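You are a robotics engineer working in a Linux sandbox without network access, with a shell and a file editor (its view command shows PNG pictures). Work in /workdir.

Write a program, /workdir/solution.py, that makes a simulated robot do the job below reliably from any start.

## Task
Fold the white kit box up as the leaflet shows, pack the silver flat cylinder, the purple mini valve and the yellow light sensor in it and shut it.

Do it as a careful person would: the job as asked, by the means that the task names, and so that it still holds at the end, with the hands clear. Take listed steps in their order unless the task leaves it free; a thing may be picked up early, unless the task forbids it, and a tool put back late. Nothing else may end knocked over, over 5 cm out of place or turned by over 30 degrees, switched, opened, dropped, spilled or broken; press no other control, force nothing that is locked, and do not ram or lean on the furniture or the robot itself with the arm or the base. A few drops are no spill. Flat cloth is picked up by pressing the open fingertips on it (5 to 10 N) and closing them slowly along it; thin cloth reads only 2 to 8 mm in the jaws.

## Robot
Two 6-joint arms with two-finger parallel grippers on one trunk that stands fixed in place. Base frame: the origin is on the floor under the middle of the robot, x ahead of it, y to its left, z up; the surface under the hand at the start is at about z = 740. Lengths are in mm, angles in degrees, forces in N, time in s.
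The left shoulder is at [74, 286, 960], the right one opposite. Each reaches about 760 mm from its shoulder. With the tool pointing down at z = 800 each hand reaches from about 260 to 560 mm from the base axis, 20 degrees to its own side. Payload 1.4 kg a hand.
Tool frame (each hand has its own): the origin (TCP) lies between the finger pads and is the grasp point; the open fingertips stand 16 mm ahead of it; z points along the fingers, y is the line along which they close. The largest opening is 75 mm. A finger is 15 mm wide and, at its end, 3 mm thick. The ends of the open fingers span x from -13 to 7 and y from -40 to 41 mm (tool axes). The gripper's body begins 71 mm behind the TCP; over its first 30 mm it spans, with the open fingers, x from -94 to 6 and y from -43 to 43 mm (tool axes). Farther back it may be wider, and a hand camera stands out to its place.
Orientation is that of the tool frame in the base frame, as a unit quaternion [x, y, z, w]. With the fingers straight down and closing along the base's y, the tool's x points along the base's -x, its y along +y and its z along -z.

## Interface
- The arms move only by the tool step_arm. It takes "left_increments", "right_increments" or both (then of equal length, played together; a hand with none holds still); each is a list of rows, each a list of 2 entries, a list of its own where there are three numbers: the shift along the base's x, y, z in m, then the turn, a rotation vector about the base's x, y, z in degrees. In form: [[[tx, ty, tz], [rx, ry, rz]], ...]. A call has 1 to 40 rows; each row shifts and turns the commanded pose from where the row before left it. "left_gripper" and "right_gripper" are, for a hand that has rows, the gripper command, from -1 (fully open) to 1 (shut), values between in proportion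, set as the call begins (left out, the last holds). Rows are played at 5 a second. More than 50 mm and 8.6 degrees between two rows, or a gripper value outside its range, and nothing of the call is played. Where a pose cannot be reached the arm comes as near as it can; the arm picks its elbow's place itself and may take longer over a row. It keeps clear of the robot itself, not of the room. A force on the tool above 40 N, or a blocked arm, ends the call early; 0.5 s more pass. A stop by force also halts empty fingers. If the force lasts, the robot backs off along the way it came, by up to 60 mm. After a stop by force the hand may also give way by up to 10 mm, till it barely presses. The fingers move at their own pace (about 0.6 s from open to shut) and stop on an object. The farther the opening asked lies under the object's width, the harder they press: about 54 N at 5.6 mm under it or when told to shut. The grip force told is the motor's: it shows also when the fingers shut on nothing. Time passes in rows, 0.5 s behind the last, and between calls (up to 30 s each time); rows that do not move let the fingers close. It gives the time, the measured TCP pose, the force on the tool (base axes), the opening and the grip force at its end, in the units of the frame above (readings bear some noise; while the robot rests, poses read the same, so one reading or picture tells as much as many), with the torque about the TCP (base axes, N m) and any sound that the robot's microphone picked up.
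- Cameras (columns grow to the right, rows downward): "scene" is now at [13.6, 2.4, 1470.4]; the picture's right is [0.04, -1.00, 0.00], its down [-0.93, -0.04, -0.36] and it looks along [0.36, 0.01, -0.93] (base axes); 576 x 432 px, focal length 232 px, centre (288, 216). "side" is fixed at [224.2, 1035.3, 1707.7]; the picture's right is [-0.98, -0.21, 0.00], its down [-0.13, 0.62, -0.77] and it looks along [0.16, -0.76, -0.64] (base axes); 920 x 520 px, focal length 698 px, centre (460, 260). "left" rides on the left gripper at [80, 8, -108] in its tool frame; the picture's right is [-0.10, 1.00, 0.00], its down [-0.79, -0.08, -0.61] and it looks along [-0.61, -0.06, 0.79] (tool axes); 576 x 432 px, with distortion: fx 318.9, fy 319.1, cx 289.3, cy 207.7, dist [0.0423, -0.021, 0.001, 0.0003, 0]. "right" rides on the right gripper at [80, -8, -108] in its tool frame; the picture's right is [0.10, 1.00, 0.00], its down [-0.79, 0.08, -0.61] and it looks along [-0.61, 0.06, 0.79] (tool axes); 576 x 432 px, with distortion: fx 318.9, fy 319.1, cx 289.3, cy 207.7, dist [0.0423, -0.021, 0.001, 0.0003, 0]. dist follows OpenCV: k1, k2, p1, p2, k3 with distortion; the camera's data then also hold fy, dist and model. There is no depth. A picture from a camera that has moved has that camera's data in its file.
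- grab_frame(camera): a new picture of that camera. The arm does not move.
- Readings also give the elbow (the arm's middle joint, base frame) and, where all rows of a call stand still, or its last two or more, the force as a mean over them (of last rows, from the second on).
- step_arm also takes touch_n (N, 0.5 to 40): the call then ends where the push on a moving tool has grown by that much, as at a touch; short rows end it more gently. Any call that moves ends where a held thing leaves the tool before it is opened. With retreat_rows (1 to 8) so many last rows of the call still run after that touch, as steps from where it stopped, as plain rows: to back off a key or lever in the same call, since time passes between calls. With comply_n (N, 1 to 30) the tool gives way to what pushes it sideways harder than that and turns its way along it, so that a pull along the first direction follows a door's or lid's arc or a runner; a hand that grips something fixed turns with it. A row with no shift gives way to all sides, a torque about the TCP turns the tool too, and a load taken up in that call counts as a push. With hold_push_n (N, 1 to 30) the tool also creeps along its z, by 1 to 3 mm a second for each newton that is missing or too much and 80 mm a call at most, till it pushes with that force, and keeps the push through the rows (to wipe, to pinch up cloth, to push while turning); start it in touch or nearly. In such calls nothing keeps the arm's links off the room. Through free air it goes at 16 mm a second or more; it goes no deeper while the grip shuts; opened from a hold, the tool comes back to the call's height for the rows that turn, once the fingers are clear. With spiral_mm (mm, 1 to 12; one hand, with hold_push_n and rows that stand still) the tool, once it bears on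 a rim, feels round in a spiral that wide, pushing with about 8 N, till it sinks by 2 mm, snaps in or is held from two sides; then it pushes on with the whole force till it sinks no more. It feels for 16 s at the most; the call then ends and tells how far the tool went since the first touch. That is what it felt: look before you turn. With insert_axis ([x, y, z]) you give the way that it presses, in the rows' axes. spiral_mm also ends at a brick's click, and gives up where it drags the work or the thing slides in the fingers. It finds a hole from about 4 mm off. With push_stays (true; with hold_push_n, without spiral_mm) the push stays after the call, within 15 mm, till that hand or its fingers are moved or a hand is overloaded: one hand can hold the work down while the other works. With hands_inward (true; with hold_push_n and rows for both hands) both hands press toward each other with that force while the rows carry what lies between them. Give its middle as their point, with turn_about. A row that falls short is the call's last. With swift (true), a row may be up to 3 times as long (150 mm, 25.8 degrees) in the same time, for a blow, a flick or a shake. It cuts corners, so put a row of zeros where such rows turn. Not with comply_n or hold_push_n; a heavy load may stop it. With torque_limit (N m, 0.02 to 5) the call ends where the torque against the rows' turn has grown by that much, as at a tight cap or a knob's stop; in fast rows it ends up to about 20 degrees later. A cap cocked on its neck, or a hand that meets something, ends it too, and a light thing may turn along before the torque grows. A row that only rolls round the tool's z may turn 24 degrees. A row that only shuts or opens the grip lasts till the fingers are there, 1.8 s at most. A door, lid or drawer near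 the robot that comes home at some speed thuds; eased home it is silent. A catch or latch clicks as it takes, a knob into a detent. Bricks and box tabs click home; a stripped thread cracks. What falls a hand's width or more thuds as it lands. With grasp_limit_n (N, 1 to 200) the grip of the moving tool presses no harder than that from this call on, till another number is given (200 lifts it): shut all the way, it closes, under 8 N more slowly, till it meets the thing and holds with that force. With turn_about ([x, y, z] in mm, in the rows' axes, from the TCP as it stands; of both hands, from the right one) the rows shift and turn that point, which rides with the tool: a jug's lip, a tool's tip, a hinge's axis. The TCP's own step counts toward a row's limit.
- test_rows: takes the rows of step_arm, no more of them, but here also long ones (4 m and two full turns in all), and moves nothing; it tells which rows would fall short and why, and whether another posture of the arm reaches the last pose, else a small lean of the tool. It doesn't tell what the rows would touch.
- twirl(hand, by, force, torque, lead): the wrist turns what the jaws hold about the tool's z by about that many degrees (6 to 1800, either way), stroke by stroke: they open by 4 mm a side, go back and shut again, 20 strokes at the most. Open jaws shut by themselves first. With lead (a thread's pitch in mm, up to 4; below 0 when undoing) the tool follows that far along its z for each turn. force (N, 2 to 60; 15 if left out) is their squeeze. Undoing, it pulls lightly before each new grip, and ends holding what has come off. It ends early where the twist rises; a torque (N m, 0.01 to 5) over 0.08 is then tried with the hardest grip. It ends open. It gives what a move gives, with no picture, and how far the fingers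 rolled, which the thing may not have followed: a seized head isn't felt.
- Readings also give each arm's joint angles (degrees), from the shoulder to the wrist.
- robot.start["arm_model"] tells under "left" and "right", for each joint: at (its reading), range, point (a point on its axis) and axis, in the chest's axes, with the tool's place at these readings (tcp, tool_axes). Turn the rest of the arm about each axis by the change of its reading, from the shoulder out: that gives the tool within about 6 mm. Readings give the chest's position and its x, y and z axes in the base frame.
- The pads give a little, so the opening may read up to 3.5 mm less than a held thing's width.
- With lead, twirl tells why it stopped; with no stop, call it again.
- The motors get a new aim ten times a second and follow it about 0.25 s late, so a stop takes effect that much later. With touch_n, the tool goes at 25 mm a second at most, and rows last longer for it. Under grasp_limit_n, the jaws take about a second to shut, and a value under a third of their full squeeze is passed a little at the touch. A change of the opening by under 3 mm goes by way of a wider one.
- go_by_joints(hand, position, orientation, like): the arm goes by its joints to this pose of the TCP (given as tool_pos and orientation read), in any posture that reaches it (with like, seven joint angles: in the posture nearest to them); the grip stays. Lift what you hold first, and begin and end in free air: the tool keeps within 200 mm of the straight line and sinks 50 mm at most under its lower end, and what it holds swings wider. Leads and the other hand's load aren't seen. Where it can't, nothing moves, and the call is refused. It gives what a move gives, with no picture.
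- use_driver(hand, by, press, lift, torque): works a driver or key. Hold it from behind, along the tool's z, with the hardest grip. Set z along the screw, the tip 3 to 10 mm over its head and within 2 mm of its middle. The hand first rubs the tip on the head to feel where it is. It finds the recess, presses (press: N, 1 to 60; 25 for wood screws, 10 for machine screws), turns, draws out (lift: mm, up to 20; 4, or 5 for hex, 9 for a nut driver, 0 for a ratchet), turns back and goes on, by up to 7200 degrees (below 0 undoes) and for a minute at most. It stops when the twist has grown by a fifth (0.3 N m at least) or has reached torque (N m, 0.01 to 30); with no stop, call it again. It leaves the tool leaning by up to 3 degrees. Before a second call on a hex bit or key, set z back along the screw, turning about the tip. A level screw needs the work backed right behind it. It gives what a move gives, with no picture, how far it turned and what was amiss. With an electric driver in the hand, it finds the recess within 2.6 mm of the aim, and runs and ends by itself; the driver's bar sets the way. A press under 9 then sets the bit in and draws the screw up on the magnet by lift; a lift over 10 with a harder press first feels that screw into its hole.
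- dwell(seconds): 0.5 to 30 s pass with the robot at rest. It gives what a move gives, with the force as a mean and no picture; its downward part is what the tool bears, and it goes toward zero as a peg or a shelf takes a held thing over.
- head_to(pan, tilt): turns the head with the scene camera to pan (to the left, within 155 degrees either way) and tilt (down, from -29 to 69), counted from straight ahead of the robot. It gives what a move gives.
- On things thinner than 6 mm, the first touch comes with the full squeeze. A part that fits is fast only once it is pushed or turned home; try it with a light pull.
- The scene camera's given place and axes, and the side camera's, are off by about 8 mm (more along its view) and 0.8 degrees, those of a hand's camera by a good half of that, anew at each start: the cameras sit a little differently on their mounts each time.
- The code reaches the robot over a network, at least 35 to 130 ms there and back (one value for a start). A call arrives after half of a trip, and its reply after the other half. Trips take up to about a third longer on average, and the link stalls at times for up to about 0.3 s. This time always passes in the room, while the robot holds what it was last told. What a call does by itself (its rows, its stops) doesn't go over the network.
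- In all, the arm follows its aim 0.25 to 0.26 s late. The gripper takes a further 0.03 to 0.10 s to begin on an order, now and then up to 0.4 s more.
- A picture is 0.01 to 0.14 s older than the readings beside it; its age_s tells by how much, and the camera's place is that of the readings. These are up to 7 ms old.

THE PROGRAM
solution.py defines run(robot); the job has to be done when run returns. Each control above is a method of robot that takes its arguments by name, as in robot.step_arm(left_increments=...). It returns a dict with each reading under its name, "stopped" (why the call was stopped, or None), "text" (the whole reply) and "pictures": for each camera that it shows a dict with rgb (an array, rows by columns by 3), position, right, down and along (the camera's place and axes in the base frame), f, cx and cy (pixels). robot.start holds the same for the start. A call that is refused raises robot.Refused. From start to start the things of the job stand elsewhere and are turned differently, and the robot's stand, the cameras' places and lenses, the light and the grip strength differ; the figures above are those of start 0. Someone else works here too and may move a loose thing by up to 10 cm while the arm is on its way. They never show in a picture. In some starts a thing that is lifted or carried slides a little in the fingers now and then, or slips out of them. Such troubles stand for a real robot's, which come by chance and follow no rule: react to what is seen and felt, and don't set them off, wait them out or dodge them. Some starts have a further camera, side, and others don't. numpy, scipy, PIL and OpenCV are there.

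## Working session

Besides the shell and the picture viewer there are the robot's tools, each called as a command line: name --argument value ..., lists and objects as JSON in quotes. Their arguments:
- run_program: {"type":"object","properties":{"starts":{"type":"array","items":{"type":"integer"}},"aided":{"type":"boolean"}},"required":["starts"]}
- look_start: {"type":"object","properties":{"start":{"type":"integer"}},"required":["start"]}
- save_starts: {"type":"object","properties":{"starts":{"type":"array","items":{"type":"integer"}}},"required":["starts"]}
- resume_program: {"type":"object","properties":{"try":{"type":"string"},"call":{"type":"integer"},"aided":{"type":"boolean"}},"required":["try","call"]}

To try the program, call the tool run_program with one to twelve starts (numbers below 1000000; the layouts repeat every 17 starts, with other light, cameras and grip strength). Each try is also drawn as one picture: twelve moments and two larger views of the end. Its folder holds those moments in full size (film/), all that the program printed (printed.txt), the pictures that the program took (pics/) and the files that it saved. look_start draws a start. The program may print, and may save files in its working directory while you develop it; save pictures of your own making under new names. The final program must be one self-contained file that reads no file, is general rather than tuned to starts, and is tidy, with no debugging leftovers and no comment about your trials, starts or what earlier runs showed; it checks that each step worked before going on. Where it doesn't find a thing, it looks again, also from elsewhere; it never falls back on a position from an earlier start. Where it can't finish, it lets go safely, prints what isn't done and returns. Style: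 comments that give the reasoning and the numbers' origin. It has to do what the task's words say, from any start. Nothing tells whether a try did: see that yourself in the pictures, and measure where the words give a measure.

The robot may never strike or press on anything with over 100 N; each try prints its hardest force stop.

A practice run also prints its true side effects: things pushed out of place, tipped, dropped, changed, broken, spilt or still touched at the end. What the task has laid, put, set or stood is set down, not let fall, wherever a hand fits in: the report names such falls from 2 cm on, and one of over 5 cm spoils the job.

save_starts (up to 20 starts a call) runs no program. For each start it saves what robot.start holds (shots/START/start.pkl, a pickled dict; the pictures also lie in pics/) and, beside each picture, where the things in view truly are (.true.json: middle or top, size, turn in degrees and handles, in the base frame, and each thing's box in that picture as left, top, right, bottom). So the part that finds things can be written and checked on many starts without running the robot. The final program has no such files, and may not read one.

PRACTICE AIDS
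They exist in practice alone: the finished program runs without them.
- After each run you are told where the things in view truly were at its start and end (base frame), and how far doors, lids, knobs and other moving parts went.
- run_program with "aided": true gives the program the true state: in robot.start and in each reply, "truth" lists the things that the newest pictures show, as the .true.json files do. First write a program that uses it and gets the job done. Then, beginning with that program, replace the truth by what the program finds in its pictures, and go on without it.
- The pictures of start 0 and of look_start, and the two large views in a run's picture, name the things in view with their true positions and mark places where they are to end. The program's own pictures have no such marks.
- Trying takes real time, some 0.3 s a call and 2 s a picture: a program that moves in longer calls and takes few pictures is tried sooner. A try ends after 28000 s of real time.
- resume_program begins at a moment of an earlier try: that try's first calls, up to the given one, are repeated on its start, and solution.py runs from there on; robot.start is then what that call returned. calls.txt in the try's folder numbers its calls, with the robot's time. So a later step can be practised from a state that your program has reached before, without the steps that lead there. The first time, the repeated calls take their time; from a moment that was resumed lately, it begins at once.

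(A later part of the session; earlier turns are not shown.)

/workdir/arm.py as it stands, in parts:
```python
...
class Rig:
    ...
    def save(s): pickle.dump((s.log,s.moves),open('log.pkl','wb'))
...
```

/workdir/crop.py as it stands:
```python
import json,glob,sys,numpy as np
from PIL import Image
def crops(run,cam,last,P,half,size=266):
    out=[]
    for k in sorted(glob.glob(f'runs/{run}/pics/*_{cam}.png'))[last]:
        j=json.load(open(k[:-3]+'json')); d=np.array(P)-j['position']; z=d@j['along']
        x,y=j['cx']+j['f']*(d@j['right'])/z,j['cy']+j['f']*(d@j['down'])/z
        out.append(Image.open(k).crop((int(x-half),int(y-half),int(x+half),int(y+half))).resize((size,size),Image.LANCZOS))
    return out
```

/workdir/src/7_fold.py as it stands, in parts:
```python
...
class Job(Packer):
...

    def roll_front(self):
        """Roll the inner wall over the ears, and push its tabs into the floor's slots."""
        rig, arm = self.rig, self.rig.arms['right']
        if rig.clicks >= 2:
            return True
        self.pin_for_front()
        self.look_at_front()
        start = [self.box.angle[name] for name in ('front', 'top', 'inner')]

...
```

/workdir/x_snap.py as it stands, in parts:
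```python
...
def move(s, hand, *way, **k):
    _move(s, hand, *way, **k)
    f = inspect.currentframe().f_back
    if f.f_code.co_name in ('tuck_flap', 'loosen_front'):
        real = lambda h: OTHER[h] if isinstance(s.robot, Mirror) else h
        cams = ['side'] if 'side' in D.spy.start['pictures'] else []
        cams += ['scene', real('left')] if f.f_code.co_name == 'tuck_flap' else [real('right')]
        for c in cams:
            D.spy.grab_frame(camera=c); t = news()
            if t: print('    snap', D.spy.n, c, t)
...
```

View /workdir/v/a.png

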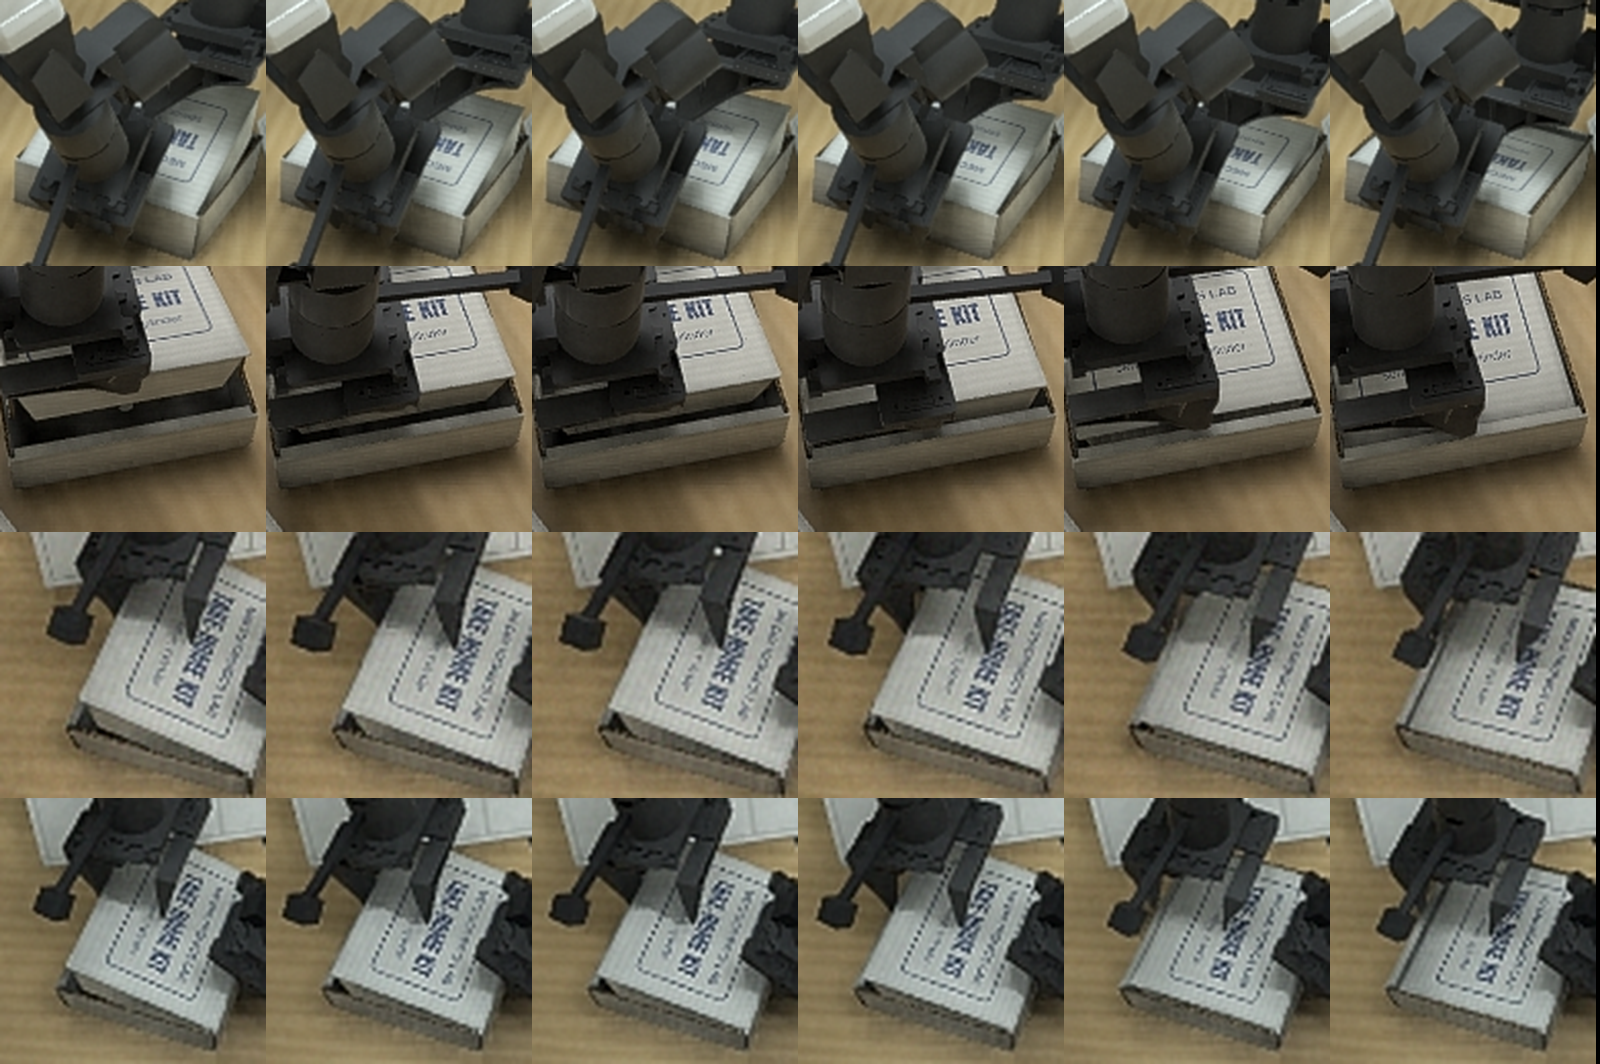

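```bash
cd /workdir && for r in runs/072_start{99,105,77,103,116,122,111,133,139,110,112} runs/070_start{87,88,89,90,91,92,93,94,95,96,97,98}; do echo "== $r"; awk -v a=16 -v b=16 '/^STEP/{on=($2>=a && $2<=b)} on' $r/log.txt | grep -v "giving_way\|look_at\|travel\|LOOK" | tail -n +7 | sed -E "s/roll_front//; s/NOTE \['stopped.*/SLIP/; s/NOTE \['heard.*click.*click.*/CLICK2/; s/NOTE \['heard.*/CLICK/; s/ e\[[^]]*\]//; s/ ft [0-9]+ [0-9]+//; s/(box|side.|front_ear.|back_ear.|back)=[^ ]*//g; s/^ [0-9]+ //; s/ F\[-?[0-9]+ -?[0-9]+ (-?[0-9]+)\]/ F\1/; s/r\[-?[0-9]+ /[/; s/  */ /g; s/inner=/i/; s/top=/t/; s/front=/f/" | awk '{k=$1; if (k==p) {last=$0} else {if (last) printf "%s| ", last; last=$0}; p=k} END{print last}' | cut -c1-900; done
```

```text
== runs/072_start99
:1869 [-84 2] F-4 g30 i55| :1875 [-84 5] F2 g8 i109 t72 | :1877 [-84 6] F3 g14 t70| :1878 [-86 9] F2 g20 | :1888 [-79 23] F0 g20 | :1891 [-80 22] F-1 g20 | :1893 [-79 23] F-4 g9 | :1898 [-79 20] F-21 g9 | :1899 [-79 24] F-1 g9 t72| :1888 [-79 24] F5 g20 t70| :1893 [-79 25] F0 g9 | :1898 [-80 21] F-24 g9 t72| :1899 [-80 25] F-1 g9 | :1888 [-79 25] F4 g20 t70| :1891 [-80 25] F-1 g20 | :1893 [-80 25] F-1 g9 | :1898 [-80 19] F-25 g9 t81 i100 CLICK2| :1899 [-80 23] F-1 g9 | :1902 [-80 23] F3 g24 | /rise:1903 [-81 98] F2 g24 | DONE 16 
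== runs/072_start105
:1869 [-86 6] F-6 g30 i55 SLIP| :1875 [-87 7] F1 g8 i108 t72| :1877 [-86 10] F0 g12 i102 t77| :1878 [-88 14] F-1 g20 | :1888 [-81 27] F-2 g20 t79 i100| :1891 [-81 24] F-4 g20 | :1893 [-83 24] F-3 g9 | :1898 [-83 22] F-23 g9 CLICK2| :1899 [-82 25] F1 g9 | :1902 [-82 25] F4 g24 | /rise:1903 [-83 103] F-1 g24 | DONE 16 
== runs/072_start77
:1869 [-82 3] F-5 g30 i55| :1875 [-83 5] F1 g8 i110 t70 | :1877 [-84 9] F0 g13 | :1878 [-85 11] F0 g20 | :1888 [-79 26] F-2 g20 | :1891 [-81 24] F-1 g20 | :1893 [-77 23] F-1 g9 i110| :1898 [-76 21] F-23 g9 i100 t80 CLICK2| :1899 [-76 22] F1 g9 | :1902 [-78 21] F4 g24 | /rise:1903 [-78 100] F0 g24 | DONE 16 
== runs/072_start103
:1869 [-83 14] F-10 g30 i53 SLIP| :1875 [-84 15] F-4 g9 i109 t71 | :1877 [-85 15] F-2 g14 i102 t77| :1878 [-86 17] F-3 g20 | :1888 [-81 29] F-3 g20 t79 i100| :1891 [-80 26] F-8 g20 | :1893 [-79 26] F-8 g9 | :1898 [-79 26] F-29 g9 CLICK2| :1899 [-79 26] F5 g9 | :1902 [-79 25] F7 g24 | /rise:1903 [-80 105] F-3 g24 | DONE 16 
== runs/072_start116
:1869 [-85 3] F-3 g31 i55| :1875 [-85 5] F1 g9 i109 t71 | :1877 [-85 6] F4 g12 i102 t77| :1878 [-86 10] F1 g20 | :1888 [-80 23] F2 g20 | :1891 [-80 24] F6 g20 i100| :1893 [-80 24] F6 g9 t79| :1898 [-80 21] F-21 g9 | :1899 [-79 23] F0 g9 | :1888 [-79 25] F2 g20 | :1891 [-81 24] F3 g20 | :1893 [-80 24] F6 g9 t81 CLICK2| :1898 [-81 20] F-23 g9 | :1899 [-81 24] F0 g9 | :1902 [-81 24] F4 g24 i98| /rise:1903 [-82 98] F2 g24 | DONE 16 
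== runs/072_start122
:1869 [-83 4] F-3 g30 SLIP| :1875 [-85 5] F1 g8 i109 t71| :1877 [-85 6] F2 g13 | :1878 [-86 10] F3 g20 | :1888 [-81 23] F1 g20 | :1893 [-80 23] F4 g9 | :1898 [-79 19] F-21 g9 | :1899 [-80 23] F0 g9 t73| :1888 [-80 23] F4 g20 t70| :1893 [-79 23] F5 g9 | :1898 [-79 1] F-12 g9 i96 t85 CLICK2| :1899 [-80 3] F-8 g9 | :1902 [-87 3] F-7 g24 | /rise:1903 [-82 98] F1 g24 | DONE 16 
== runs/072_start111
:1869 [-82 4] F-3 g30 SLIP| :1875 [-85 5] F2 g8 i109 t71 | :1877 [-85 8] F1 g13 i103 t76| :1878 [-86 11] F0 g20 | :1888 [-80 24] F1 g20 t78 i101| :1893 [-80 25] F1 g9 | :1898 [-80 7] F-14 g10 i95 t86 CLICK2| :1899 [-79 7] F-4 g9 | :1902 [-81 5] F1 g24 | /rise:1903 [-81 99] F1 g24 | DONE 16 
== runs/072_start133
:1869 [-86 2] F-5 g30 i69 t90 | :1875 [-85 4] F1 g8 i109 t71 | :1877 [-84 9] F0 g13 i102 t77| :1878 [-86 10] F1 g20 | :1888 [-80 23] F0 g20 | :1891 [-80 25] F0 g20 | :1893 [-78 25] F-1 g9 t79| :1898 [-78 22] F-23 g9 i100 CLICK2| :1899 [-79 25] F0 g9 | :1902 [-77 25] F2 g24 | /rise:1903 [-79 98] F0 g24 | DONE 16 
== runs/072_start139
:1869 [-86 2] F-3 g30 i56 | :1875 [-87 5] F1 g8 i109 t72 | :1877 [-86 9] F1 g13 i102 t77| :1878 [-88 10] F3 g20 | :1888 [-81 23] F1 g20 | :1891 [-80 24] F1 g20 i100| :1893 [-81 24] F1 g9 t80| :1898 [-82 21] F-21 g9 CLICK2| :1899 [-81 24] F1 g9 | :1902 [-82 24] F4 g24 | /rise:1903 [-84 98] F2 g24 | DONE 16 
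== runs/072_start110
:1869 [-83 3] F-5 g30 i55| :1875 [-84 5] F1 g9 i110 t71 | :1877 [-84 6] F2 g13 i108| :1878 [-84 11] F0 g20 | :1888 [-78 24] F-1 g20 | :1893 [-78 24] F3 g9 | :1898 [-80 23] F-24 g9 | :1899 [-79 24] F0 g9 | :1888 [-78 24] F-2 g20 | :1893 [-78 23] F-1 g9 | :1898 [-79 22] F-24 g9 | :1899 [-78 23] F0 g9 | :1888 [-79 25] F-6 g20 t73 i106| :1891 [-77 24] F-2 g20 | :1893 [-80 23] F-2 g9 | :1898 [-79 21] F-26 g9 i100 t80 CLICK2| :1899 [-78 23] F0 g9 | :1902 [-78 22] F3 g24 | /rise:1903 [-79 98] F1 g24 | DONE 16 
== runs/072_start112
:1869 [-83 4] F-3 g30 i56| :1875 [-85 5] F2 g9 i109 t71 | :1877 [-84 9] F0 g13 i102 t77| :1878 [-86 12] F0 g20 | :1888 [-80 25] F0 g20 | :1891 [-79 24] F-1 g20 | :1893 [-79 24] F-1 g9 t79| :1898 [-79 25] F-27 g9 | :1899 [-79 25] F2 g9 | :1888 [-79 26] F2 g20 i100| :1891 [-80 25] F-2 g20 | :1893 [-78 24] F-3 g9 CLICK2| :1898 [-78 24] F-29 g9 | :1899 [-77 25] F1 g9 | :1902 [-79 24] F4 g24 | /rise:1903 [-79 100] F1 g24 | DONE 16 
== runs/070_start87
:1868 [-84 2] F-5 g30 | :1874 [-85 5] F2 g9 i108 t72 | :1876 [-84 7] F1 g13 i102 t77| :1877 [-86 9] F2 g20 | :1887 [-79 22] F2 g20 | :1890 [-80 25] F1 g20 i100| :1892 [-78 24] F3 g9 t80| :1897 [-79 21] F-20 g9 | :1898 [-79 24] F-5 g9 | :1887 [-79 27] F1 g20 | :1890 [-79 23] F0 g20 | :1892 [-79 23] F-1 g9 | :1897 [-79 10] F-18 g9 i95 t85 CLICK2| :1898 [-79 11] F-8 g9 | :1901 [-80 11] F-5 g24 | /rise:1902 [-81 97] F2 g24 | DONE 16 
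== runs/070_start88
:1868 [-85 17] F-12 g30 i51 SLIP| :1874 [-82 17] F-6 g14 i99 t72 | :1876 [-85 15] F0 g13 i109 t70| :1877 [-86 16] F-1 g20 | :1887 [-80 28] F-2 g20 | :1890 [-81 25] F-4 g20 | :1892 [-80 24] F-6 g9 | :1897 [-80 9] F-14 g10 i97 t84 CLICK2| :1898 [-81 9] F-6 g9 | :1901 [-80 9] F-5 g24 | /rise:1902 [-81 102] F0 g24 | DONE 16 
== runs/070_start89
:1868 [-86 3] F-4 g30 i64 f88 t90 | :1874 [-87 6] F1 g9 f90 i108 t72 | :1876 [-87 10] F0 g13 i102 t77| :1877 [-88 14] F-1 g20 | :1887 [-82 27] F-3 g20 | :1890 [-82 24] F-4 g20 t79| :1892 [-82 24] F-5 g9 | :1897 [-82 23] F-24 g9 CLICK2| :1898 [-81 25] F1 g9 | :1901 [-81 24] F4 g24 | /rise:1902 [-82 103] F-2 g24 | DONE 16 
== runs/070_start90
:1868 [-85 3] F-4 g30 i55| :1874 [-85 6] F1 g8 i108 t72 | :1876 [-87 8] F2 g14 i102 t77| :1877 [-87 11] F2 g20 | :1887 [-82 25] F0 g20 t79 i100| :1890 [-81 24] F2 g20 | :1892 [-81 24] F1 g9 CLICK2| :1897 [-80 22] F-22 g9 | :1898 [-79 24] F1 g9 | :1901 [-80 27] F-2 g24 | /rise:1902 [-82 100] F0 g24 | DONE 16 
== runs/070_start91
:1868 [-85 8] F-6 g30 i56| :1874 [-86 11] F-2 g8 i110 t70 | :1876 [-86 11] F1 g13 | :1877 [-90 14] F-1 g20 | :1887 [-83 27] F-1 g20 | :1890 [-82 24] F-2 g20 | :1892 [-80 24] F-5 g9 t76 i104| :1897 [-80 22] F-24 g9 | :1898 [-80 25] F0 g9 | :1887 [-81 27] F-1 g20 i102| :1890 [-81 24] F-5 g20 | :1892 [-81 24] F-6 g9 t78| :1897 [-81 21] F-24 g9 | :1898 [-80 25] F-4 g9 | :1887 [-82 27] F0 g20 | :1890 [-82 25] F-4 g20 | :1892 [-82 24] F-4 g9 | :1897 [-82 21] F-25 g9 t80 i100 CLICK2| :1898 [-81 24] F-1 g9 | :1901 [-83 24] F2 g24 | /rise:1902 [-83 103] F-2 g24 | DONE 16 
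== runs/070_start92
:1868 [-84 7] F-6 g30 i55| :1874 [-86 6] F2 g8 i110 t70 | :1876 [-85 13] F-2 g12 | :1877 [-87 14] F0 g19 | :1887 [-82 28] F-1 g19 | :1890 [-81 22] F-1 g19 | :1892 [-80 23] F-4 g9 t72 | :1897 [-81 23] F-25 g9 i100 t80 CLICK2| :1898 [-81 21] F3 g9 | :1901 [-81 26] F-1 g24 | /rise:1902 [-81 104] F-1 g24 | DONE 16 
== runs/070_start93
:1868 [-84 3] F-9 g30 | :1874 [-85 5] F1 g8 i108 t72 | :1876 [-84 7] F1 g12 i101 t78| :1877 [-86 10] F1 g20 | :1887 [-80 24] F0 g20 | :1892 [-79 24] F3 g9 | :1897 [-80 23] F-24 g9 t80 CLICK2| :1898 [-80 24] F1 g9 | :1901 [-80 23] F6 g24 i99| /rise:1902 [-81 100] F0 g24 | DONE 16 
== runs/070_start94
:1868 [-83 3] F-5 g30 i55| :1874 [-84 5] F2 g9 i108 t72 | :1876 [-83 10] F0 g12 i102 t77| :1877 [-86 10] F3 g20 | :1887 [-78 25] F1 g20 | :1890 [-78 25] F-1 g20 | :1892 [-79 25] F-1 g9 | :1897 [-79 24] F-23 g9 CLICK2| :1898 [-78 25] F1 g9 | :1901 [-79 24] F5 g24 | /rise:1902 [-80 101] F1 g24 | DONE 16 
== runs/070_start95
:1868 [-84 3] F-4 g30 i56| :1874 [-85 5] F3 g8 f90 i110 t70 | :1876 [-85 8] F1 g13 | :1877 [-90 13] F0 g20 | :1887 [-83 24] F2 g20 | :1890 [-81 24] F1 g20 | :1892 [-80 24] F0 g9 i110| :1897 [-80 23] F-23 g9 t77 i103| :1898 [-80 23] F2 g9 t79| :1887 [-82 25] F3 g20 i100| :1890 [-81 24] F0 g20 | :1892 [-80 24] F-1 g9 | :1897 [-80 24] F-28 g9 | :1898 [-80 24] F2 g9 CLICK2| :1901 [-79 23] F7 g24 | /rise:1902 [-82 100] F1 g24 | DONE 16 
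== runs/070_start96
:1868 [-83 22] F-11 g33 i42 SLIP| Beginning the step anew: stopped in row 2 (left hand): the held thing left the tool; the commanded pose is now the measured one.| let_go:2243 [-82 21] F0 g49 i36 t96 f89 | let_go:2245 [-86 75] F1 g49 i21 t56 f52 | let_go/park:2246 [-499 224] F7 g75 | STEP 16 call 334| /pin_for_front:1842 l[-3 59 4] F-23 g0 | :1859 [-108 88] F-2 g55 | :1860 [-46 63] F-1 g55 i23 t68 f76| :1862 [-41 44] F-3 g55 i33 t81 | :1868 [-82 3] F-7 g30 | :1874 [-83 4] F2 g9 f90 i110 t70| :1876 [-83 6] F1 g13 | :1877 [-85 11] F0 g20 | :1887 [-79 22] F1 g20 | :1890 [-80 21] F-1 g20 | :1892 [-76 21] F-1 g9 i110 | :1897 [-77 23] F-23 g9 i106 t74| :1898 [-77 20] F6 g9 i104 t76| :1887 [-78 22] F1 g20 | :1890 [-79 24] F1 g20 | :1892 [-77 24] F1 g9 | :1897 [-78 26] F-28 g9 t81 i100 CLICK2| :1898 [-77 23] F6 g9 | :1901 [-77 26] F2 g24 i98| /rise:1902 [-78 99] F2 g24 | DONE 16 
== runs/070_start97
:1868 [-84 3] F-5 g30 | :1874 [-83 5] F1 g9 i110 t70| :1876 [-84 5] F2 g14 i108| :1877 [-85 8] F1 g20 | :1887 [-79 22] F2 g20 | :1890 [-79 25] F1 g20 | :1892 [-78 24] F0 g9 | :1897 [-79 23] F-23 g9 i101 t79| :1898 [-78 23] F2 g9 | :1887 [-79 25] F1 g20 i99| :1892 [-79 25] F3 g9 CLICK2| :1897 [-79 23] F-25 g9 | :1898 [-78 25] F1 g9 | :1901 [-79 25] F3 g24 | /rise:1902 [-81 98] F2 g24 | DONE 16 
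== runs/070_start98
:1868 [-85 6] F-2 g30 | :1874 [-86 7] F2 g8 f90 i110 t70 | :1876 [-87 7] F3 g13 | :1877 [-89 10] F1 g20 | :1887 [-83 24] F1 g20 | :1890 [-82 24] F1 g20 | :1892 [-81 24] F1 g10 | :1897 [-82 2] F-11 g9 i96 t84 CLICK2| :1898 [-82 3] F-4 g9 | :1901 [-83 4] F-4 g24 | /rise:1902 [-84 99] F1 g24 | DONE 16 
```

```bash
cd /workdir && for r in 072_start103 072_start111 072_start139 072_start105 069_start83; do echo == $r; awk -v a=14 -v b=14 '/^STEP/{on=($2>=a && $2<=b)} on' runs/$r/log.txt | sed 's/loosen_front//' | grep -v "pin_for_front.* l\[.* [0-9][0-9]\] e\|:1779" | cut -c1-250; done
```

```text
== 072_start103
STEP 14  call 274
 276 /pin_for_front:1765 r[-34 -107 100] e[-1 0 0] F[0 0 -1] g0 ft 4 4 box=(367,-82,2,2)
 277 /pin_for_front:1765 r[-1 -193 129] e[-1 -3 -1] F[0 1 -1] g0 ft 3 8 
 282 /pin_for_front:1765 l[-3 59 3] e[-3 -3 0] F[0 2 -21] g0 ft 25 6 box=(367,-82,2,1)
 283 /travel:1775 r[-13 -198 87] e[-3 -3 -3] F[0 1 -1] g20 ft 25 2 
 284 LOOK right d [-0.4 -3.1 -0.2] err [-1.1 -0.6 -0.4] front=0(0) 235/251 
 285 :1778 r[-14 -197 20] e[-4 -2 -2] F[0 1 -1] g20 ft 25 3 
 291 :1780 r[-14 -195 2] e[-4 -1 0] F[0 1 -5] g20 ft 25 7 
 294 :1781 r[-11 -180 4] e[-1 4 2] F[0 7 -2] g20 ft 25 9 
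 297 :1783 r[-11 -178 20] e[0 1 0] F[0 9 0] g20 ft 25 11 inner=4 top=5 front=5
 300 :1784 r[-17 -137 73] e[-6 13 -1] F[0 1 -1] g20 ft 25 6 box=(367,-82,1,1) inner=-1 top=-1
 303 :1785 r[-12 -171 40] e[-1 2 -1] F[0 1 -2] g20 ft 25 4 
 306 :1786 r[-10 -197 89] e[0 -2 -1] F[-1 3 -3] g20 ft 27 4 
 309 LOOK right d [-0.8 2.2 0.3] err [-1.9 1.6 0.9] front=3(4) 221/246 
FAILED 14 
STEP 14  call 309
 310 /travel:1775 r[-10 -197 90] e[0 -2 0] F[0 1 -2] g20 ft 25 3 
 311 LOOK right d [0.1 0.6 -0. ] err [-1.8 2.2 0.9] front=3(4) 224/247 
 312 :1778 r[-12 -197 21] e[-2 -2 -1] F[0 2 -2] g20 ft 25 3 
 318 :1780 r[-6 -197 2] e[4 -3 0] F[0 1 -6] g20 ft 26 6 box=(367,-81,1,1)
 321 :1781 r[-8 -170 10] e[2 14 8] F[-1 4 -2] g20 ft 25 3 box=(366,-81,1,1) inner=1 top=1 front=10
 324 :1783 r[-15 -153 27] e[-6 24 8] F[0 2 0] g20 ft 24 8 inner=4 top=5 front=20
 327 :1784 r[-15 -138 70] e[-7 10 -5] F[0 3 -1] g20 ft 26 8 box=(367,-81,1,9,'tilt',6) back=6 front=34
 330 :1785 r[-10 -170 38] e[-2 1 -2] F[0 1 -1] g20 ft 26 7 box=(367,-81,1,1) back=0 front=21
 333 :1786 r[-10 -197 89] e[0 -2 -1] F[0 2 -2] g20 ft 26 4 inner=1 top=1 front=13
 336 LOOK right d [0.7 1.1 0.1] err [-1.1 2.3 0.9] front=13(13) 203/216 
DONE 14 
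== 072_start111
STEP 14  call 283
 285 /pin_for_front:1765 r[-33 -108 101] e[-1 0 1] F[0 0 -1] g0 ft 4 4 box=(370,-69,1,2)
 286 /pin_for_front:1765 r[-2 -191 129] e[-2 -1 -1] F[0 0 0] g0 ft 4 7 
 292 /pin_for_front:1765 l[0 65 3] e[0 3 0] F[0 0 -24] g0 ft 28 6 box=(370,-69,1,1)
 293 /travel:1775 r[-12 -197 89] e[-2 -2 -1] F[0 0 0] g20 ft 27 2 
 294 LOOK right d [-1. -2. -0.3] err [-0.1 -1.8 -0.6] front=0(0) 260/278 
 295 :1778 r[-13 -195 21] e[-3 0 -1] F[1 0 1] g20 ft 26 4 
 299 :1780 r[-8 -196 2] e[2 -2 0] F[0 0 -3] g20 ft 25 5 
 302 :1781 r[-10 -180 4] e[0 4 2] F[0 6 0] g20 ft 26 7 
 305 :1783 r[-10 -178 21] e[0 1 2] F[0 9 0] g20 ft 27 12 inner=5 top=5 front=5
 308 :1784 r[-16 -136 75] e[-6 14 1] F[0 0 0] g20 ft 26 6 inner=-1 top=-1
 311 :1785 r[-10 -170 41] e[0 2 1] F[0 1 -2] g20 ft 27 6 
 314 :1786 r[-9 -196 91] e[1 -1 1] F[0 2 -2] g20 ft 27 4 
 317 LOOK right d [0. 0.6 0.2] err [-0. -1.2 -0.4] front=4(5) 255/275 
FAILED 14 
STEP 14  call 317
 318 /travel:1775 r[-10 -196 92] e[0 -1 2] F[0 1 -1] g20 ft 26 2 
 319 LOOK right d [-0.4 0.3 0.1] err [-0.5 -0.9 -0.3] front=4(5) 255/275 
 320 :1778 r[-12 -196 22] e[-2 -1 0] F[0 1 -2] g20 ft 26 3 
 324 :1780 r[-10 -195 2] e[0 -1 0] F[0 1 -5] g20 ft 26 5 
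 327 :1781 r[-11 -169 9] e[-1 15 7] F[0 3 0] g20 ft 26 5 top=1 front=11
 snap 328 side inner=1
 330 :1783 r[-16 -154 29] e[-5 23 10] F[0 1 1] g20 ft 26 8 inner=4 top=5 front=22
 333 :1784 r[-17 -138 70] e[-6 10 -4] F[0 2 0] g20 ft 27 7 box=(370,-69,1,10,'tilt',6) back=6 front=33
 336 :1785 r[-13 -169 39] e[-2 2 -1] F[0 0 0] g20 ft 26 6 box=(370,-69,1,1) back=0 front=22
 339 :1786 r[-10 -196 91] e[0 -1 1] F[0 1 -1] g20 ft 27 4 inner=1 top=1 front=13
 342 LOOK right d [0.9 0.9 -0.1] err [0.4 -0. -0.4] front=13(13) 223/240 
DONE 14 
== 072_start139
STEP 14  call 265
 267 /pin_for_front:1765 r[-35 -106 99] e[-4 1 -1] F[0 -2 3] g0 ft 3 4 box=(376,-60,0,2)
 268 /pin_for_front:1765 r[-3 -189 127] e[-3 1 -3] F[0 -1 3] g0 ft 3 8 
 273 /pin_for_front:1765 l[0 60 4] e[0 -2 1] F[0 1 -21] g0 ft 26 6 box=(376,-60,0,1)
 274 /travel:1775 r[-14 -194 87] e[-4 1 -3] F[0 -1 2] g20 ft 27 2 
 275 LOOK right d [-0.2 -0.4 -0.2] err [1.1 -3.2 -0.6] front=0(0) 240/266 
 276 :1778 r[-15 -196 18] e[-5 -1 -4] F[0 0 2] g20 ft 26 3 
 281 :1780 r[-6 -195 3] e[4 -1 1] F[0 0 -3] g20 ft 26 7 
 284 :1781 r[-7 -188 4] e[3 -4 2] F[0 10 -2] g20 ft 4 2 NOTE ['stopped in row 5 (right hand): the force on the tool passed its limit at 40 N (the readings are from after the stop); the commanded pose is now the measured one']
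Beginning the step anew: stopped in row 5 (right hand): the force on the tool passed its limit at 40 N (the readings are from after the stop); the commanded pose is now the measured one.
 285 let_go:2244 r[-8 -181 10] e[0 5 6] F[0 0 -3] g36 ft 2 2 
 286 let_go:2246 r[-8 -225 44] e[0 -1 0] F[0 1 -1] g36 ft 3 4 
 287 let_go/park:2247 l[-6 66 120] e[-7 7 -10] F[0 0 3] g0 ft 4 4 box=(376,-60,0,2)
 289 let_go/park:2247 l[-274 635 231] e[1 -1 1] F[0 0 0] g75 ft 4 4 
 290 let_go/park:2247 r[-6 -218 130] e[1 -1 0] F[0 0 -1] g36 ft 3 5 
 292 let_go/park:2247 r[-262 -514 231] e[1 1 1] F[0 0 1] g75 ft 3 4 
STEP 14  call 293
 294 /pin_for_front:1765 r[-3 -192 127] e[-3 -2 -3] F[0 1 0] g75 ft 2 2 
 300 /pin_for_front:1765 l[-3 65 2] e[-3 3 -1] F[0 0 -23] g1 ft 27 2 box=(376,-60,0,1)
 301 /travel:1775 r[-13 -193 85] e[-3 2 -5] F[0 -1 2] g42 ft 27 4 
 302 LOOK right d [2.3 0.3 0.1] err [0.8 -3.5 -0.6] front=-0(0) 243/273 
 303 :1778 r[-14 -194 20] e[-4 1 -2] F[0 -1 2] g20 ft 28 4 
 307 :1780 r[-8 -195 3] e[2 -1 1] F[0 0 -4] g20 ft 26 6 
 310 :1781 r[-10 -183 5] e[0 1 3] F[0 7 -1] g20 ft 28 7 
 313 :1783 r[-11 -181 19] e[0 0 -1] F[0 8 0] g20 ft 27 11 inner=4 top=4 front=4
 316 :1784 r[-11 -155 70] e[-1 -2 -4] F[0 6 -2] g20 ft 28 9 inner=11 top=12 front=30
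 319 :1785 r[-12 -177 37] e[-1 -1 -3] F[0 1 0] g20 ft 27 5 inner=1 top=1 front=11
 322 :1786 r[-10 -195 89] e[0 0 -1] F[0 2 -2] g20 ft 27 4 
 325 LOOK right d [2.4 2.3 -0.1] err [3.2 -1.2 -0.7] front=11(11) 205/227 
DONE 14 
== 072_start105
STEP 14  call 261
 263 /pin_for_front:1765 r[-30 -106 100] e[0 0 0] F[1 -1 1] g0 ft 3 5 box=(378,-60,0,2)
 264 /pin_for_front:1765 r[-1 -188 128] e[-1 2 -2] F[1 -1 2] g0 ft 4 6 
 269 /pin_for_front:1765 l[0 61 3] e[0 -1 0] F[0 1 -20] g0 ft 27 5 box=(378,-60,0,1)
 270 /travel:1775 r[-12 -194 89] e[-2 1 -1] F[1 -1 2] g20 ft 26 4 
 271 LOOK right d [1.3 -0.5 -0.1] err [0.9 -4. -0.8] front=-0(0) 229/261 
 272 :1778 r[-12 -193 21] e[-2 2 -1] F[1 -1 2] g20 ft 26 3 
 277 :1780 r[-7 -194 3] e[3 0 1] F[0 -1 -3] g20 ft 26 6 
 280 :1781 r[-10 -182 4] e[0 2 2] F[0 6 0] g20 ft 27 10 
 283 :1783 r[-10 -181 19] e[0 0 0] F[0 8 1] g20 ft 27 12 inner=4 top=4 front=5
 286 :1784 r[-10 -153 72] e[-1 -1 -2] F[0 5 -1] g20 ft 26 9 inner=11 top=13 front=32
 289 :1785 r[-10 -175 40] e[0 0 -1] F[1 1 1] g20 ft 26 5 inner=4 top=4 front=17
 292 :1786 r[-10 -193 90] e[0 2 0] F[0 0 0] g20 ft 27 4 inner=1 top=1 front=11
 295 LOOK right d [0.9 2.8 -0. ] err [1.8 -1.2 -0.9] front=12(11) 196/223 
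DONE 14 
== 069_start83
STEP 14  call 301
 303 /pin_for_front:1754 r[-33 -105 103] e[-2 2 3] F[0 0 0] g0 
 304 /pin_for_front:1754 r[-1 -189 131] e[-1 1 1] F[0 0 1] g0 
 310 /pin_for_front:1754 l[-2 64 2] e[-2 2 -1] F[0 1 -20] g0 box=(369,-65,-1,1)
 311 /travel:1764 r[-14 -195 91] e[-4 0 1] F[1 0 0] g20 
 312 LOOK right d [-1.7 -0.4 -0.2] err [-1.9 1.4 0.4] front=0(0) 203/246 
 313 :1767 r[-12 -194 23] e[-2 1 1] F[1 0 0] g20 
 314 :1768 r[-12 -193 21] e[-2 2 -1] F[1 0 0] g20 
 315 :1768 r[-7 -195 22] e[3 0 0] F[1 0 0] g20 
 316 :1768 r[-13 -193 24] e[-3 2 2] F[1 -1 1] g20 
 317 :1769 r[-16 -192 1] e[-6 2 -1] F[1 -1 -3] g20 
 318 :1770 r[-13 -182 2] e[-3 2 0] F[0 7 0] g20 
 319 :1772 r[-13 -179 23] e[0 2 4] F[-1 9 -1] g20 inner=6 top=6 front=6
 320 :1773 r[-19 -136 79] e[-6 15 5] F[0 0 0] g20 top=-1 inner=-1 front=4
 321 :1774 r[-14 -168 43] e[-1 6 3] F[0 -1 0] g20 
 322 :1775 r[-9 -195 94] e[1 0 4] F[0 2 -2] g20 
 323 LOOK right d [0.8 0.6 0.1] err [-1.1 2. 0.6] front=3(4) 185/232 
FAILED 14 
STEP 14  call 323
 324 /travel:1764 r[-10 -195 94] e[0 0 4] F[-1 1 -2] g20 
 325 LOOK right d [-0.3 -0.1 0. ] err [-1.4 1.9 0.6] front=3(4) 187/228 
 326 :1767 r[-15 -193 24] e[-5 2 2] F[0 0 -1] g20 
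 327 :1768 r[-10 -195 22] e[0 0 0] F[0 1 -2] g20 
 328 :1769 r[-5 -199 1] e[5 -5 -1] F[0 1 -4] g20 
 329 :1770 r[-9 -191 1] e[1 -7 -1] F[-1 11 -3] g20 NOTE ['stopped in row 4 (left hand): the force on the tool passed its limit at 40 N (the readings are from after the stop); the commanded pose is now the measured one']
Beginning the step anew: stopped in row 4 (left hand): the force on the tool passed its limit at 40 N (the readings are from after the stop); the commanded pose is now the measured one.
 330 let_go:2225 r[-10 -184 8] e[0 5 6] F[0 1 -4] g36 box=(369,-66,-1,1)
 331 let_go:2227 r[-8 -228 41] e[4 -1 1] F[0 0 0] g36 
 332 let_go/park:2228 l[-6 66 119] e[-7 6 -11] F[0 1 5] g0 
 334 let_go/park:2228 l[-263 636 229] e[0 -1 -1] F[0 0 3] g75 
 335 let_go/park:2228 r[-7 -222 130] e[3 -2 0] F[0 0 0] g36 
 337 let_go/park:2228 r[-255 -515 229] e[0 0 -1] F[0 0 2] g75 
STEP 14  call 338
 339 /pin_for_front:1754 r[-3 -191 126] e[-3 -1 -4] F[0 0 1] g75 
 344 /pin_for_front:1754 l[1 62 4] e[1 0 1] F[-1 0 -23] g0 
 345 /travel:1764 r[-14 -195 86] e[-4 0 -4] F[1 0 1] g43 
 346 LOOK right d [0.7 0.1 0. ] err [-0.7 2.9 0.4] front=2(4) 188/254 
 347 :1767 r[-16 -195 19] e[-6 0 -3] F[1 0 2] g20 
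 348 :1768 r[-8 -197 21] e[2 -2 -1] F[1 0 1] g20 
 349 :1768 r[-13 -195 21] e[-3 0 -1] F[1 -1 1] g20 
 350 :1768 r[-9 -194 22] e[1 1 0] F[0 0 2] g20 
 351 :1769 r[-8 -195 1] e[2 -1 -1] F[0 0 -4] g20 
 352 :1770 r[-11 -170 8] e[-1 14 6] F[-1 3 0] g20 inner=1 top=1 front=10
 353 :1772 r[-18 -155 28] e[-7 22 8] F[0 1 2] g20 inner=4 top=5 front=20
 354 :1773 r[-17 -138 72] e[-6 10 -3] F[0 2 1] g20 box=(369,-66,-1,6,'tilt',3) back=3 front=41
 355 :1774 r[-13 -170 39] e[-2 1 -1] F[0 1 -1] g20 box=(369,-66,-1,1) back=0 top=3 front=23
 356 :1775 r[-8 -197 89] e[2 -2 -1] F[0 2 -2] g20 inner=1 top=1 front=17
 357 LOOK right d [0.3 1.1 0.1] err [-0.3 4. 0.6] front=19(17) 171/206 
DONE 14 
```

```bash
cd /workdir && ls runs/071_start99/pics | grep scene.png | tail -14 | tr '\n' ' '; python3 -c "
from crop import *
row=crops('071_start99','scene',slice(-14,None),[430,120,780],62,400)
o=Image.new('RGB',(1600,1200))
for i,k in enumerate(row[:12]): o.paste(k,(400*(i%4),400*(i//4)))
o.save('v/a.png')"
```

```text
467_scene.png 488_scene.png 511_scene.png 535_scene.png 536_scene.png 576_scene.png 578_scene.png 579_scene.png 628_scene.png 630_scene.png 631_scene.png 636_scene.png 638_scene.png 639_scene.png 
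```

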